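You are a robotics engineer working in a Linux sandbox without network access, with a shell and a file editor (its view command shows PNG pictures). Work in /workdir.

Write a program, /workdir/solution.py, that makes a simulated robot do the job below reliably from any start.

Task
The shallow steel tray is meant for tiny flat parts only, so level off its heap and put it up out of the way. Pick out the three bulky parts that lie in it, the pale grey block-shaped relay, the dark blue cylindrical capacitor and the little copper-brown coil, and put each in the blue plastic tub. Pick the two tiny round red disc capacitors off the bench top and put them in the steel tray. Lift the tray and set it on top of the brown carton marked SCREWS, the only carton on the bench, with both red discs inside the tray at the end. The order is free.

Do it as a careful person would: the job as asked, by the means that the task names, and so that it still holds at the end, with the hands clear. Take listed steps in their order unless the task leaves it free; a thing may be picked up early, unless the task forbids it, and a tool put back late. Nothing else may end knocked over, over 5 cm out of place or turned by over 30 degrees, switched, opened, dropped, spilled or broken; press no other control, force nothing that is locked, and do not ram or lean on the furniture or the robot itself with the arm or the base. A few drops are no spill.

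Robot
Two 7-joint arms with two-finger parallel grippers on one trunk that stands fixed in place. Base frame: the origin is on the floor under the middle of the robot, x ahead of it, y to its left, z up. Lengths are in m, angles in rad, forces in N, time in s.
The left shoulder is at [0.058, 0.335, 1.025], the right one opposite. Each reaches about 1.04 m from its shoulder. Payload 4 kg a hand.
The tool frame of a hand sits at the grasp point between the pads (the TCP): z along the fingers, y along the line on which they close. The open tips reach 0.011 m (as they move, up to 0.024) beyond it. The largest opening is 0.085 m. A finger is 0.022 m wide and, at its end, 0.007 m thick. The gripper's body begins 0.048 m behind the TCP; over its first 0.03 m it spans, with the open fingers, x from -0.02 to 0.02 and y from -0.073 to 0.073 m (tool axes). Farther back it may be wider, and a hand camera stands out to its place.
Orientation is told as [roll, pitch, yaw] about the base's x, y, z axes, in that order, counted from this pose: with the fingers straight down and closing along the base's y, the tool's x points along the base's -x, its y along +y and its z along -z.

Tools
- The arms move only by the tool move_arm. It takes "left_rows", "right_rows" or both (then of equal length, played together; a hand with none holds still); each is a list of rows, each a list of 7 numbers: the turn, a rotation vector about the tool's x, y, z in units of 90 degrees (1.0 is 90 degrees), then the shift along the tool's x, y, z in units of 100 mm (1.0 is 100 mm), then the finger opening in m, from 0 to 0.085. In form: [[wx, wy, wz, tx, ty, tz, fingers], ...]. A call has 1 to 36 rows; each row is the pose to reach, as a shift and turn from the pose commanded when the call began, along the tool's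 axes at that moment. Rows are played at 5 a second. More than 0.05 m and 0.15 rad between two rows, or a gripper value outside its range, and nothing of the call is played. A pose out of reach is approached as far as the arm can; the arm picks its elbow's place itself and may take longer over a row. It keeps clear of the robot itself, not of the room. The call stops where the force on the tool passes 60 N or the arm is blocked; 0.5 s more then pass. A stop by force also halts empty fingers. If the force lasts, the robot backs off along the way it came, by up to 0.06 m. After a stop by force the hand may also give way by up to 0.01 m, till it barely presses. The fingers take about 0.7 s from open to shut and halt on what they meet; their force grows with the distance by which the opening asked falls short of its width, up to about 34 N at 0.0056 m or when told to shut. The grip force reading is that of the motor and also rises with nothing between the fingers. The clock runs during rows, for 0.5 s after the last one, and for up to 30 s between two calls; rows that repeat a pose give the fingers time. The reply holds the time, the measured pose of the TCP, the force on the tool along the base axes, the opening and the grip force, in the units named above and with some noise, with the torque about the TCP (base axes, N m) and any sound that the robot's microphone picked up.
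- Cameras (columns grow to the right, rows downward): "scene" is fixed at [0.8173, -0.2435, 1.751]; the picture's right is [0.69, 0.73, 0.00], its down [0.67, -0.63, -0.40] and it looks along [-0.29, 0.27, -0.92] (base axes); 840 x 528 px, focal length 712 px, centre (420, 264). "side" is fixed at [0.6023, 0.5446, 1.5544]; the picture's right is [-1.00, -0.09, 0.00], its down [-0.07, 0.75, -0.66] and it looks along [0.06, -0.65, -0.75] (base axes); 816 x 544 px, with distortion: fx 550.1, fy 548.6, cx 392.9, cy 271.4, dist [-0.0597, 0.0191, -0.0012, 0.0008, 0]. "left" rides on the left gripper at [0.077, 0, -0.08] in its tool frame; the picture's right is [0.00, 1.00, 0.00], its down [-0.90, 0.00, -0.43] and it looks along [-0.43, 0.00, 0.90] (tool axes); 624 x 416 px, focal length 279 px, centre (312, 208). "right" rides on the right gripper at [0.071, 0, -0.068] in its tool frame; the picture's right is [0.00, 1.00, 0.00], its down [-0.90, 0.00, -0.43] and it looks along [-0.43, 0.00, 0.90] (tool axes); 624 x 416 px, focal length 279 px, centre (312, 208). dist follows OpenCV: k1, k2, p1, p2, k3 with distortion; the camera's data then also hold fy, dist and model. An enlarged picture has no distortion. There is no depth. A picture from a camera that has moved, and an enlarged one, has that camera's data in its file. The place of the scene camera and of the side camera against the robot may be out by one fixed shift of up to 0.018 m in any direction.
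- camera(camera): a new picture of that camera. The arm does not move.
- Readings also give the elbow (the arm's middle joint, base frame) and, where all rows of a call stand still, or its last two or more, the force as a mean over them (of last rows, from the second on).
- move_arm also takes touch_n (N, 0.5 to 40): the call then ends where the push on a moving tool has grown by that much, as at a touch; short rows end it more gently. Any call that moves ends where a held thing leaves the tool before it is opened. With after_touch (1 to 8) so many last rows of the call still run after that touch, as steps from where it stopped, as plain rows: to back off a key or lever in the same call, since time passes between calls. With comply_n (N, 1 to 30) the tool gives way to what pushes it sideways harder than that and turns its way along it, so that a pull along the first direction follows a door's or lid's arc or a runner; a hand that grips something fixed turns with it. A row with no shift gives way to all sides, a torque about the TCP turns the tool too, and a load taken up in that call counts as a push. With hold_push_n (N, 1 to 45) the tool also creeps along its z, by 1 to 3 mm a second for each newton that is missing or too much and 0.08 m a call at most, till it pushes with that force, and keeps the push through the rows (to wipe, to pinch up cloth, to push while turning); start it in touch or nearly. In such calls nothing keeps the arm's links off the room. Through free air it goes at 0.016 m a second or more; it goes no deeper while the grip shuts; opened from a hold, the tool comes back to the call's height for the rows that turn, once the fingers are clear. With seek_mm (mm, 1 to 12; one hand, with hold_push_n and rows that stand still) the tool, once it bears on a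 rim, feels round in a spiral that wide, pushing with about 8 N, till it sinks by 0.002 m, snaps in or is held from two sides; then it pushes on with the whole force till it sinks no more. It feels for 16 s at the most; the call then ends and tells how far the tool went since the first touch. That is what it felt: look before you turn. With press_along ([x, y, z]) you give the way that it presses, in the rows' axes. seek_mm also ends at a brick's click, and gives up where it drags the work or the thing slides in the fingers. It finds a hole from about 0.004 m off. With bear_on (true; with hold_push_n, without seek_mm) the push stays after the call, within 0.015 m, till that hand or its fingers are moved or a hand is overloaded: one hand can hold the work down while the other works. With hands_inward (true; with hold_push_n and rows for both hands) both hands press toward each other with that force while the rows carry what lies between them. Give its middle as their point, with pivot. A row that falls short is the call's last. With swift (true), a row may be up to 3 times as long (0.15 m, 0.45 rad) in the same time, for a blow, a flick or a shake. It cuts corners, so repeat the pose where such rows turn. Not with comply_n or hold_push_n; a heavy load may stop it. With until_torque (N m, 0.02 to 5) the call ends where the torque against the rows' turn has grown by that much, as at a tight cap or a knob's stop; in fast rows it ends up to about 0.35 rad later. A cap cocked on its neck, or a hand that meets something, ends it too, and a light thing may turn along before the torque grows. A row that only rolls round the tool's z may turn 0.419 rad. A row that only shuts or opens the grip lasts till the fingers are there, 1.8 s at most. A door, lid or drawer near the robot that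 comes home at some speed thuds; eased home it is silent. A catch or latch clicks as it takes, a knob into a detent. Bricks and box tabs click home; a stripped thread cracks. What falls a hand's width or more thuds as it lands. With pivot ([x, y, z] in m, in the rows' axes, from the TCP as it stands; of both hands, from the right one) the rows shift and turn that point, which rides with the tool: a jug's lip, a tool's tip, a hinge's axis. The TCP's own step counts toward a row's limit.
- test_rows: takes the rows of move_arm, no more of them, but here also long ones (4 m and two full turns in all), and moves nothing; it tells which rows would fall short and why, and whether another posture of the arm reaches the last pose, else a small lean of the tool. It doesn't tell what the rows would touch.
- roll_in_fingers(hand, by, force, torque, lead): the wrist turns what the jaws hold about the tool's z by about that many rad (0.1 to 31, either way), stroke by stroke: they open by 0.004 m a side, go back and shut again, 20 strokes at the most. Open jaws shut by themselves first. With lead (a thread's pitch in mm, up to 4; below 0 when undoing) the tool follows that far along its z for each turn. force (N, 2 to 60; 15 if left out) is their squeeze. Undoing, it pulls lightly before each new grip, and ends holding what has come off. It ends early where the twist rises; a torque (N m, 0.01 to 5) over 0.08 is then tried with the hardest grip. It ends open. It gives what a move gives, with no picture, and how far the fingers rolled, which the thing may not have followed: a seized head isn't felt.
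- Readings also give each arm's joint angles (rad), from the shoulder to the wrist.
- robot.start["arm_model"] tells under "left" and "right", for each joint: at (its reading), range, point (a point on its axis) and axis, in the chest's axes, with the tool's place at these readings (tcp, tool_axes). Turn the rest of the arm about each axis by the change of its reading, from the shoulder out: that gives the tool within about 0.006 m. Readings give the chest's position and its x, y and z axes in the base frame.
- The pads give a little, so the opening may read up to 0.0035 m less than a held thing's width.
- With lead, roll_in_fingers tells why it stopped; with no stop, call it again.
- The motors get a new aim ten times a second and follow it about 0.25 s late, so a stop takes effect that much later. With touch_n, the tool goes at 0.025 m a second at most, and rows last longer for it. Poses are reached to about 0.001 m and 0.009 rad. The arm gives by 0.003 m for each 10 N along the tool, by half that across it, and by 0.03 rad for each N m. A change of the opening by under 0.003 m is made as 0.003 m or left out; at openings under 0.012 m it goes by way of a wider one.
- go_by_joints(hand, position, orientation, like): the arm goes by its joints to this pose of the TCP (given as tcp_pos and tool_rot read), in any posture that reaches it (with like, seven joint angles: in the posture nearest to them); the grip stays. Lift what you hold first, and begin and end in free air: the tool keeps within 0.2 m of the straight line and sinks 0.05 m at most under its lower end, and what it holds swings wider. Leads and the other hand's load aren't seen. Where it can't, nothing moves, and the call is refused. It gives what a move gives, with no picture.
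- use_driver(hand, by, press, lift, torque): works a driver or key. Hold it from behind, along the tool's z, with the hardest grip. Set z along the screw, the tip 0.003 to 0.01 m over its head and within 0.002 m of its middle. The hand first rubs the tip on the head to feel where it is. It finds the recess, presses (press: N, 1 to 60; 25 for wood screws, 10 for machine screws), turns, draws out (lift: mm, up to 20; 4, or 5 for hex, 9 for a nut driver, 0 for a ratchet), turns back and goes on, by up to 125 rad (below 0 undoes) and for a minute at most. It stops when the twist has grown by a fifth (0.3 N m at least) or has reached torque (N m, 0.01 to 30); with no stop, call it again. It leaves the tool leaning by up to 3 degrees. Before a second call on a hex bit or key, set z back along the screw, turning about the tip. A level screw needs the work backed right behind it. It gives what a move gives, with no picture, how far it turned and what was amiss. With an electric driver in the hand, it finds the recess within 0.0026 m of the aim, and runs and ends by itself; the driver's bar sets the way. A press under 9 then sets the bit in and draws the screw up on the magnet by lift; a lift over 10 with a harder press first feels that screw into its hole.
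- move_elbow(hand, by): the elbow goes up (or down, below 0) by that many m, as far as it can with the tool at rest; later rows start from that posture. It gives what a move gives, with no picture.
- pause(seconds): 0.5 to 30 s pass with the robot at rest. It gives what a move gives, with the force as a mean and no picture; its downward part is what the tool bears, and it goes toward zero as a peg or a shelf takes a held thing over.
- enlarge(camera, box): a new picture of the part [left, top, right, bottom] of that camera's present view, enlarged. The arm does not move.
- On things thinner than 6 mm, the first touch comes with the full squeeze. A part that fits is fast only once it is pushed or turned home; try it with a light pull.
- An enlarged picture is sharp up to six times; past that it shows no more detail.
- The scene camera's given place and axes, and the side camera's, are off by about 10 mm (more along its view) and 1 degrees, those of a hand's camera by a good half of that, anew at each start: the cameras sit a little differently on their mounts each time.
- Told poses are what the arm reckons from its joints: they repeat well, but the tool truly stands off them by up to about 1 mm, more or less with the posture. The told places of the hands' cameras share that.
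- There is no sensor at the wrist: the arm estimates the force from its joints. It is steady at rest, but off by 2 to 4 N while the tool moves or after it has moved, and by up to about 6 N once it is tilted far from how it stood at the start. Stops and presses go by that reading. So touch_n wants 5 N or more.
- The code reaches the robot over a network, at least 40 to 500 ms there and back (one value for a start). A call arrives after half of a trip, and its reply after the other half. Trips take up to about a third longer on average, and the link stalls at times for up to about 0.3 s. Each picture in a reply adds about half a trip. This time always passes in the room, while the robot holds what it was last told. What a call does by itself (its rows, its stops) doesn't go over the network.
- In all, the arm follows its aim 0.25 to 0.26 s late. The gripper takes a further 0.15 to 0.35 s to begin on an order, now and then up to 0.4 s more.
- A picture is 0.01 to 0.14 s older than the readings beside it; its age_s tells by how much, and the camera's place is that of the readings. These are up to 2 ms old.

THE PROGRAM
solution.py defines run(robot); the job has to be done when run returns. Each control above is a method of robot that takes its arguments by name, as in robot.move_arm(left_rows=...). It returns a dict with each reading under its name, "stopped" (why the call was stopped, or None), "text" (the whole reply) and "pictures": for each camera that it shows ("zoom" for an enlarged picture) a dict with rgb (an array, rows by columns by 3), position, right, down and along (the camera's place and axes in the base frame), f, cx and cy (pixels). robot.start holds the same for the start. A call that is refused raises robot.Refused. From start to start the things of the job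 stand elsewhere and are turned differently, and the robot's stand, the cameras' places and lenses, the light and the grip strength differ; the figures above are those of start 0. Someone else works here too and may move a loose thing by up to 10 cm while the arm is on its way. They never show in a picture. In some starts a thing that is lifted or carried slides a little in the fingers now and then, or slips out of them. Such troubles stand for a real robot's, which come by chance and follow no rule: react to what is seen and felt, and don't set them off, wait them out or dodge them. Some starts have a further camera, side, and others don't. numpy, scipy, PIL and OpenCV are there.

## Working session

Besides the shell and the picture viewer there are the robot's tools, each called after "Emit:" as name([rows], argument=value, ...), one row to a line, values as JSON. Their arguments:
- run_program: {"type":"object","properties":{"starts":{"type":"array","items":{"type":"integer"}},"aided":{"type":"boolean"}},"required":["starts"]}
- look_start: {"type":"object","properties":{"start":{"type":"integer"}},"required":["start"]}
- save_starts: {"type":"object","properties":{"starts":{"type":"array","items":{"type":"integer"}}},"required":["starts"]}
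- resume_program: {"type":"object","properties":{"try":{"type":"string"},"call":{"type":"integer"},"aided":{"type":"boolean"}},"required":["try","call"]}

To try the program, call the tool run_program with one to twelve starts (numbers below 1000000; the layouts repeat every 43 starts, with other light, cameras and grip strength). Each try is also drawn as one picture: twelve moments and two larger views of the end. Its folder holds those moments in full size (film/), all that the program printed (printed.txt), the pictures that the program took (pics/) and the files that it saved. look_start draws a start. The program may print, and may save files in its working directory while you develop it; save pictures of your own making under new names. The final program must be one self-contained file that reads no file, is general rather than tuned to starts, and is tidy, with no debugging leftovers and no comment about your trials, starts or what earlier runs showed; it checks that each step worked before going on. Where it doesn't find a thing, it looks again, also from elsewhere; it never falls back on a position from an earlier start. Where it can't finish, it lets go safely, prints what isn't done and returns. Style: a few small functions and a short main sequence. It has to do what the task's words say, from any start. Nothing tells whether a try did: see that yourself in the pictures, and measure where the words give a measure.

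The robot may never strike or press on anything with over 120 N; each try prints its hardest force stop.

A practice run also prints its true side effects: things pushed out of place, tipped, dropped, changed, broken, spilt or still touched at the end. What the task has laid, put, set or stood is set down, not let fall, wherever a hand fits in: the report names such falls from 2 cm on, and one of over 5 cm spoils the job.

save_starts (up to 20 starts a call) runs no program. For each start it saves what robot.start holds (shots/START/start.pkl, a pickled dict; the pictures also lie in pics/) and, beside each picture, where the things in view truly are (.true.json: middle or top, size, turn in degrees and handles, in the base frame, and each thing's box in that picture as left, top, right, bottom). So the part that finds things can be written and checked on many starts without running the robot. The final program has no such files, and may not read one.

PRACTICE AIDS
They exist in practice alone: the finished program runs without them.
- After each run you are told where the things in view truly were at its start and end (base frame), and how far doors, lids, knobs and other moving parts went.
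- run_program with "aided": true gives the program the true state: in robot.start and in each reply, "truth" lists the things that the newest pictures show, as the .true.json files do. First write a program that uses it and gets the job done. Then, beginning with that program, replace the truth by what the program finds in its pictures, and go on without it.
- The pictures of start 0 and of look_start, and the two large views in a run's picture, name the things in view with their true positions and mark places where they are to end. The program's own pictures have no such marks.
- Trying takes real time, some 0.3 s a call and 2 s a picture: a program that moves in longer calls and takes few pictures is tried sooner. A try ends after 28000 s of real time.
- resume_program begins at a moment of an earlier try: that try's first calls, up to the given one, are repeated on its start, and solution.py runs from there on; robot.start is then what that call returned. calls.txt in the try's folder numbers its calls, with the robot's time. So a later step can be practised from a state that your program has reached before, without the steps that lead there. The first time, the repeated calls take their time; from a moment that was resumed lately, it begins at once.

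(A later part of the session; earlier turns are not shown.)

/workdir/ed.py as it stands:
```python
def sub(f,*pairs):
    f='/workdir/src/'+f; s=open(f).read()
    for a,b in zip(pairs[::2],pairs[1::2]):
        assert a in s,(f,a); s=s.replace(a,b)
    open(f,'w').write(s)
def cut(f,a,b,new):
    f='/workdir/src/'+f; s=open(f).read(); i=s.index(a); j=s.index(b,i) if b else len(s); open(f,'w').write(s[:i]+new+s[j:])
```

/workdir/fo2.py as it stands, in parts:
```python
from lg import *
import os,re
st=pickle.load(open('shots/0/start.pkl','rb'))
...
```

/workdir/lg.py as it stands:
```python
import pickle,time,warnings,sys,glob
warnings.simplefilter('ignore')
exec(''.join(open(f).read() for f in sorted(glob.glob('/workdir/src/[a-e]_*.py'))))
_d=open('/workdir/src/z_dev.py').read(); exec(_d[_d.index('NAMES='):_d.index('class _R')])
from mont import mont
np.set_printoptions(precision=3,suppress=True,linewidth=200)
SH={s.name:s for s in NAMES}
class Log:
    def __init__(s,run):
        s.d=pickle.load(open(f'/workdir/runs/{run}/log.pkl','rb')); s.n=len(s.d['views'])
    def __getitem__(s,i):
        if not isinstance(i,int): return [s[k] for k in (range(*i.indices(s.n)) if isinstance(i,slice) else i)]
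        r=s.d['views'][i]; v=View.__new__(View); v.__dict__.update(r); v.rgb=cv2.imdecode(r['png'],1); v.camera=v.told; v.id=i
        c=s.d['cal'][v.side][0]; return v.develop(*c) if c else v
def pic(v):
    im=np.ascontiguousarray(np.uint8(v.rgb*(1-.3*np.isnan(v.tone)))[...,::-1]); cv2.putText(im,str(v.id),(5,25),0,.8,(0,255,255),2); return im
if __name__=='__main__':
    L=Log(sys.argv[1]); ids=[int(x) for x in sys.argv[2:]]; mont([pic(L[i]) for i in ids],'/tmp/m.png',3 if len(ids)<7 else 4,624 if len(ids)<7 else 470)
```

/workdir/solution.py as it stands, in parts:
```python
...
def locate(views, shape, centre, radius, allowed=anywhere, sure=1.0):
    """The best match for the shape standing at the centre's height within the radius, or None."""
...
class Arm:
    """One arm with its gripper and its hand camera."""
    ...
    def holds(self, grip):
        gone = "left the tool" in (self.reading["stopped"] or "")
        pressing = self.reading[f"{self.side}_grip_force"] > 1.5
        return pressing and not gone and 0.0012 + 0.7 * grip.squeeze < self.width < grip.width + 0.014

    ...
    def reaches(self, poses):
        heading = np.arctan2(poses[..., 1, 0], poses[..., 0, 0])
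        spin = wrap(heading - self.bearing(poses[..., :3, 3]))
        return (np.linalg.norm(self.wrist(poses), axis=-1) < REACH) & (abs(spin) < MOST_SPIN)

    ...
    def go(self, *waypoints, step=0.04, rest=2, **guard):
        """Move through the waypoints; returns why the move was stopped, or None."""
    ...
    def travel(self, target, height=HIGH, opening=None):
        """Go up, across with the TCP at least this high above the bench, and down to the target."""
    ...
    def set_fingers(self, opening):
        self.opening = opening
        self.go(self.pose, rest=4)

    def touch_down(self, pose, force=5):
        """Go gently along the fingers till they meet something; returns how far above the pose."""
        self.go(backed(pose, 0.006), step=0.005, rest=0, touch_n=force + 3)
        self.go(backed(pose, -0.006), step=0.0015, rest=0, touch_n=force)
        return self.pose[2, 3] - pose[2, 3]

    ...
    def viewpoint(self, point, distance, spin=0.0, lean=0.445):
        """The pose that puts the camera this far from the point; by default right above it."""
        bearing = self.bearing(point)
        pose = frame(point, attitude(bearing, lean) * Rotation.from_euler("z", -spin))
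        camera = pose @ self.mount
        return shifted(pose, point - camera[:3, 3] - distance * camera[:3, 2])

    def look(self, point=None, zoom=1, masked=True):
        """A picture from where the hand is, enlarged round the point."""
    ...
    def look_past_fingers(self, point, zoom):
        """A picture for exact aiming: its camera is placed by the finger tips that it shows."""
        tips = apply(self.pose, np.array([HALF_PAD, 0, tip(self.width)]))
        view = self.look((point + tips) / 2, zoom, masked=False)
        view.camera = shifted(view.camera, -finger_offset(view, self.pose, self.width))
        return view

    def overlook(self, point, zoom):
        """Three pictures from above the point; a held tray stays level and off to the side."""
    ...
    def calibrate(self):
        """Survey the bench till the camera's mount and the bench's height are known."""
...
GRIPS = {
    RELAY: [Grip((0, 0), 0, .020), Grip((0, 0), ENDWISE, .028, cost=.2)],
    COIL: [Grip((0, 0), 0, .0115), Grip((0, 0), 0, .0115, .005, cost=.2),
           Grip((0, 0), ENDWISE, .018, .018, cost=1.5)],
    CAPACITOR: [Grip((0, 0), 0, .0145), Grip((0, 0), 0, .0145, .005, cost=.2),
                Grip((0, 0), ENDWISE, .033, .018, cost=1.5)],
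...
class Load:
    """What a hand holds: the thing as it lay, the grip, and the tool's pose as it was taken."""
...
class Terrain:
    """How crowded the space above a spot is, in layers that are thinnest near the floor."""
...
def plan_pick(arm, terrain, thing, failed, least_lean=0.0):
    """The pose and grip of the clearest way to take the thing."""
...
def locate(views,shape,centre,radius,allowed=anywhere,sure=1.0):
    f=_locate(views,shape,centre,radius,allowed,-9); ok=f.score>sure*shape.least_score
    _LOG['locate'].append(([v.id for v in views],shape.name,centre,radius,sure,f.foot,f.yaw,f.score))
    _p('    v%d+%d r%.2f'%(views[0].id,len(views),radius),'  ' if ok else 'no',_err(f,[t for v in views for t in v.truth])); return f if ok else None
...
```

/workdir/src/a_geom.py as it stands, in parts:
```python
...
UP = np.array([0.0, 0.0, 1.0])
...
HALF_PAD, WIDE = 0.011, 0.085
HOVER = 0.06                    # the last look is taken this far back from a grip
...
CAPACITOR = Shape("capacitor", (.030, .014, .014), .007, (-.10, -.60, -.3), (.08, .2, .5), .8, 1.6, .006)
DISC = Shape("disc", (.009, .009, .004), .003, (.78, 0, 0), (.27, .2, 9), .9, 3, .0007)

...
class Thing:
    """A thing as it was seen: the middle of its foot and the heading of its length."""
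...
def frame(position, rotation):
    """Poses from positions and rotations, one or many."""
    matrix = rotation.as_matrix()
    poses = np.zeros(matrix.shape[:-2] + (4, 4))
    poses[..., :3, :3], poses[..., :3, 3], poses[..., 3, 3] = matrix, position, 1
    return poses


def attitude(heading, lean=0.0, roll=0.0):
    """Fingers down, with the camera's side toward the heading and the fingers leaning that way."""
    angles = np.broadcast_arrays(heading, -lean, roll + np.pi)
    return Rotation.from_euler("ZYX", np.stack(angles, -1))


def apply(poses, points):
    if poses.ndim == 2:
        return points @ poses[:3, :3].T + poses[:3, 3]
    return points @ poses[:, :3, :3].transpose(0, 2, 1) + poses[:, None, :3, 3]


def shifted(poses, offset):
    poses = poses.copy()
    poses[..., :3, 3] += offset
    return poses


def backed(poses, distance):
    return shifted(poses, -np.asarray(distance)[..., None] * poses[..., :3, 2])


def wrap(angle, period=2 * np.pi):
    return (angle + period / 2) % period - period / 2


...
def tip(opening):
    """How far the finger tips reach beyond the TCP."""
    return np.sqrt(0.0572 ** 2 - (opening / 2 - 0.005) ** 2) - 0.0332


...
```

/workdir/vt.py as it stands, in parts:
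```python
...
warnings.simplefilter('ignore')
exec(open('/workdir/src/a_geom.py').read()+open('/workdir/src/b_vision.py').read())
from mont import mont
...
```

View /tmp/m.png

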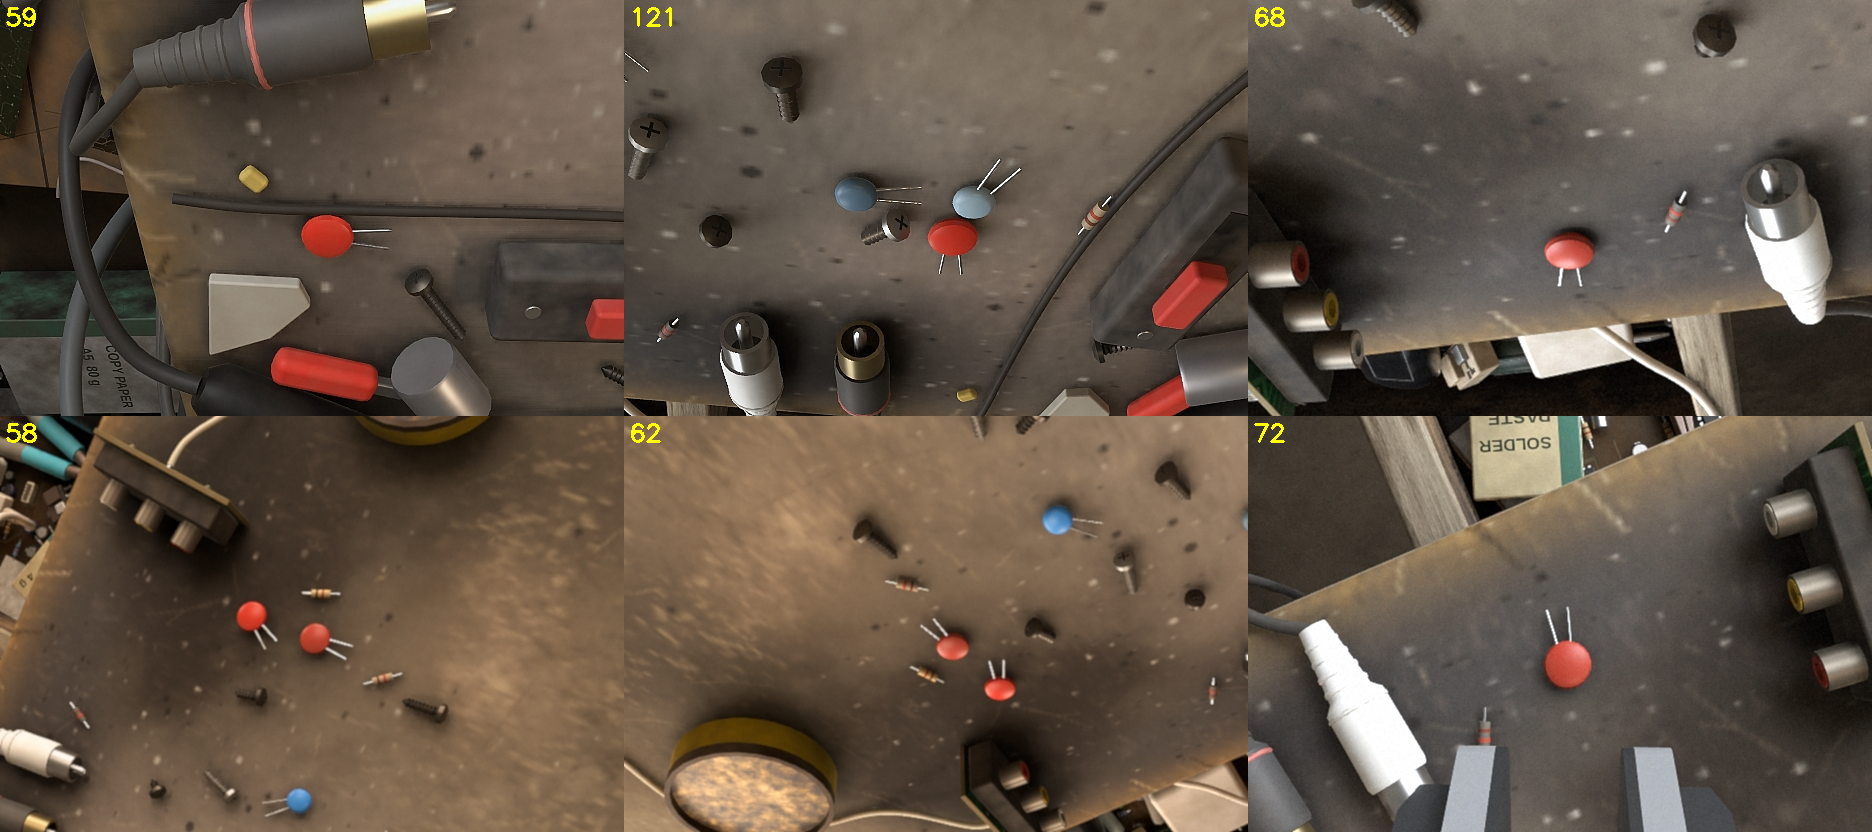

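```bash
cd /workdir && sed -i 's/^import os,re/import os,re\nfrom lg import _true/' fo2.py && python fo2.py
```

```text
349 0.0  | l30 o(-0.3 -0.2) e3(0.2 0.9) e2(0.2) | l-30 o(-0.3 0.5) e3(2.5 -1.6) e2(1.2) | l30 o(-0.2 -0.1) e3(-0.3 0.1) e2(-0.3) | l35 o(0.4 -0.1) e3(0.3 0.1) e2(0.5)
351 0.9  | l42 o(1.9 0.5) e3(-0.9 -1.4) e2(-0.6) | l42 o(2.6 -0.6) e3(2.2 0.4) e2(2.5) | l30 o(2.4 -0.3) e3(1.6 -1.0) e2(1.6) | l30 o(2.5 -0.7) e3(1.3 -0.4) e2(1.3) | l-30 o(0.5 -0.9) e3(1.2 1.8) e2(0.1) | l-30 o(0.6 -1.2) e3(0.7 1.8) e2(-0.5)
352 -1.4  | l13 o(1.0 -0.3) e3(0.0 -0.3) e2(-0.5) | l30 o(1.4 -1.1) e3(-1.2 1.6) e2(-1.2) | l42 o(1.8 -2.1) e3(-0.8 2.1) e2(-0.6)
353 -0.5  | l30 o(1.9 0.2) e3(0.7 0.3) e2(0.7) | l30 o(1.8 0.2) e3(0.1 -0.2) e2(0.1) | l-30 o(1.0 -0.3) e3(3.8 -0.0) e2(2.3)
357 -0.5  | l35 o(0.8 0.7) e3(0.9 -0.0) e2(0.9) | l30 o(0.0 0.0) e3(0.1 -0.0) e2(0.3) | l-30 o(0.0 -0.6) e3(1.1 0.5) e2(-0.2) | l35 o(0.8 -0.4) e3(0.7 0.1) e2(0.9)
358 0.6  | l30 o(-1.1 -0.0) e3(0.7 -1.1) e2(0.5) | l32 o(-0.2 -1.4) e3(-0.8 0.6) e2(-0.5) | l30 o(-1.1 -0.0) e3(-0.4 -0.7) e2(-0.4)
360 0.4  | l17 o(0.7 0.7) e3(1.1 -1.0) e2(0.9) | l40 o(1.5 0.8) e3(1.2 -0.5) e2(1.4) | l28 o(1.1 0.9) e3(0.9 -1.1) e2(0.9) | l32 o(1.7 1.1) e3(1.4 -0.4) e2(1.4)
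361 0.2  | l27 o(0.1 -1.2) e3(-0.2 0.4) e2(-0.2) | l32 o(-0.0 -0.6) e3(-0.9 -0.3) e2(-0.9) | l30 o(0.1 -1.5) e3(-0.5 0.4) e2(-0.5) | l15 o(0.5 -0.9) e3(0.8 -0.4) e2(0.6) | l-10 o(0.1 -1.1) e3(0.4 1.2) e2(-0.1) | l-12 o(-0.2 -1.2) e3(0.3 0.3) e2(-0.2)
362 1.1  | l30 o(0.7 -0.5) e3(0.0 -0.6) e2(0.0) | l45 o(0.7 0.4) e3(-0.4 0.1) e2(-0.1)
363 -0.7  | l30 o(0.8 0.7) e3(-0.1 -1.5) e2(-0.1) | l30 o(2.0 0.4) e3(1.6 0.2) e2(1.6)
365 -0.4  | l30 o(0.6 -0.0) e3(-0.3 0.1) e2(-0.3) | l30 o(0.1 -0.3) e3(-0.1 -0.2) e2(0.1) | l30 o(0.4 -0.2) e3(-0.4 0.2) e2(-0.4)
366 -0.5  | l32 o(-0.5 -0.1) e3(-0.0 -1.2) e2(0.1) | l32 o(0.1 -0.7) e3(-0.2 -0.1) e2(-0.2)
```

```bash
cd /workdir && python - <<'E'
from ed import *
sub('a_geom.py','(.009, .009, .004), .003,','(.009, .009, .004), .002,')
E
cat > x28.py <<'E'


def lab(robot,choose,count,home=(.730,.296),last=(.738,.278)):
    import time
    warnings.simplefilter("ignore")
    arm=Arm(robot,'left'); f=open('out.txt','w'); arm.calibrate()
    rng=np.random.default_rng(int(abs(arm.calibration[0][0])*1e9)%100000)
    home=np.r_[home,arm.bench]; S={'T':None,'yaw':0,'tilt':0,'at':np.r_[last,arm.bench]}
    class R:
        def __getattr__(s,k):
            def g(**kw):
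                o=getattr(robot,k)(**kw)
                T=[t for t in o.get('truth',[]) if t['name']=='disc capacitor' and t['size'][0]>.0165 and np.hypot(*(t['centre']-S['at'])[:2])<.1]
                if k in('enlarge','camera'): S['T']=T
                if T:
                    t=min(T,key=lambda t:np.hypot(*(t['centre']-S['at'])[:2])); a=S['yaw']=np.radians(t['yaw']); S['tilt']=t['tilt']; S['at']=np.r_[t['centre'][:2]-.004*np.array([np.cos(a),np.sin(a)]),arm.bench]
                return o
            return g
    arm.robot=R()
    def refind():
        arm.travel(arm.viewpoint(S['at'],.26),.09,WIDE); arm.look()
        return Thing(DISC,S['at'],S['yaw']) if S['T'] else None
    def see(d,r=.008):
        v=[arm.look_past_fingers(d.foot,3)]; s=locate(v,DISC,d.foot,r,sure=1.05)
        return s and replace(s,yaw=S['yaw'])
    d=refind(); t0=time.time(); failed=[]
    for n in range(count):
        if d is None or len(failed)>6: print('disc gone',file=f,flush=True); break
        def pose(d):
            h=d.yaw+np.radians(t['rel'])
            p=frame(apply(d.pose,np.array([t['c']*.001,0,0])),attitude(h,np.radians(t['lean'])))
            u=np.array([np.cos(h),np.sin(h),0])
            return shifted(p,HALF_PAD*p[:3,0]-t.get('along',0)*.001*u-tip(t['op'])*p[:3,2])
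        if np.linalg.norm(d.foot-home)>.014:
            vs=arm.overlook(d.foot,3); p,grip=plan_pick(arm,Terrain(d.foot,[],vs,d),d,failed); t=dict(kind='rec',op=grip.width+grip.slack,sq=[grip.squeeze],press=.5); d0=d; p0=p; failed.append(p)
            if p is None: break
            pose=lambda d:shifted(p0,d.foot-d0.foot); head=np.arctan2(p[1,0],p[0,0]); t['rel']=round(np.degrees(wrap(head-d.yaw)))
        else:
            for _ in range(500):
                t=choose(rng); p=pose(d); head=d.yaw+np.radians(t['rel'])
                if abs(wrap(head))<1.5 and arm.reaches(p): break
            grip=replace(GRIPS[DISC][0],squeeze=t['sq'][-1],width=.0165 if t['kind']=='len' else .009)
        arm.travel(backed(p,HOVER),.06,t['op'])
        s=see(d,.02)
        if not s: d=refind(); continue
        d=s; p=pose(d); tilt0=S['tilt']; B=Rotation.from_euler('z',d.yaw).as_matrix()
        T=arm.touch_down(p); s=see(replace(d,foot=d.foot+T*UP))
        if not s or T>.004:
            print(n,'bad touch',round(T*1000,1),t,file=f,flush=True); failed.append(p); arm.go(backed(arm.pose,.045),step=.02); d=refind(); continue
        dy=np.degrees(wrap(s.yaw-d.yaw)); p=shifted(p,s.foot-d.foot); arm.go(backed(arm.pose,-t['press']*.001))
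        e2=(arm.pose-p)[:3,3]@B*1000; F=arm.reading['left_force'][2]
        for q in t['sq']: arm.set_fingers(q)
        w=arm.width; g=arm.reading['left_grip_force']; res='miss'; w2=g2=turn=0
        if arm.holds(grip):
            q=arm.pose; arm.load=Load(s,grip,q); res='lift'
            arm.go(shifted(q,.012*UP),step=.005)
            if arm.load: res='shake'; arm.go(shifted(q,(-.015,0,.012)),shifted(q,(0,0,.012)),step=.02)
            for _ in range(50):
                turn=rng.uniform(-1.2,1.2)-wrap(head)
                q2=frame(home,Rotation.from_euler('z',turn))@frame(-d.foot,Rotation.identity())@q
                if arm.reaches(q2): break
            if arm.load: arm.go(shifted(q2,.012*UP),step=.02)
            if arm.load: res='OK'; failed=[]; S['at']=home; w2=arm.width; g2=arm.reading['left_grip_force']; arm.go(shifted(q2,.001*UP),step=.003)
        arm.load=None; arm.set_fingers(min(t['op'],.024)); arm.go(backed(arm.pose,.05),step=.02)
        d2=(see(replace(d,foot=home),.02) if res=='OK' else see(d,.025)) or refind()
        o=dict(t,res=res,T=round(T*1000,1),e2=e2.round(1).tolist(),dy=round(dy),F=F,w=round(w*1000,1),g=g,w2=round(w2*1000,1),g2=g2,tilt=tilt0,tilt2=S['tilt'],
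               mv=d2 and round(float(np.linalg.norm(d2.foot-(home if res=='OK' else d.foot))*1000),1),turn=d2 and round(np.degrees(wrap(d2.yaw-d.yaw-(turn if res=='OK' else 0)))),at=d.foot[:2].round(3).tolist(),time=round(time.time()-t0))
        print(n,repr(o).replace('np.float64',''),file=f,flush=True); d=d2
    print(' '*2500)
E
cat > /tmp/t.py <<'E'


def choose(rng):
    pick=lambda *a:a[rng.integers(len(a))]
    skew=pick(0,0,0,10,20,30); lean=pick(0,8,16,24,32,42) if skew<=10 else pick(30,37,45)
    c=rng.uniform(-1.5,2.5) if rng.random()<.6 else rng.uniform(5,8.5)
    t=dict(kind='side',rel=pick(0,180)+skew*pick(-1,1),lean=lean,c=round(float(c),1),op=.0155 if skew<=10 else .02,sq=pick([.0055],[.0125,.0093,.0058]),press=pick(.5,2.5))
    if lean<10: t['along']=pick(0,3,6) if lean else 8
    return t
def run(robot): lab(robot,choose,85)
E
cat src/[a-d]_*.py x28.py /tmp/t.py > solution.py; python -m py_compile solution.py
```

```text
(no output)
```

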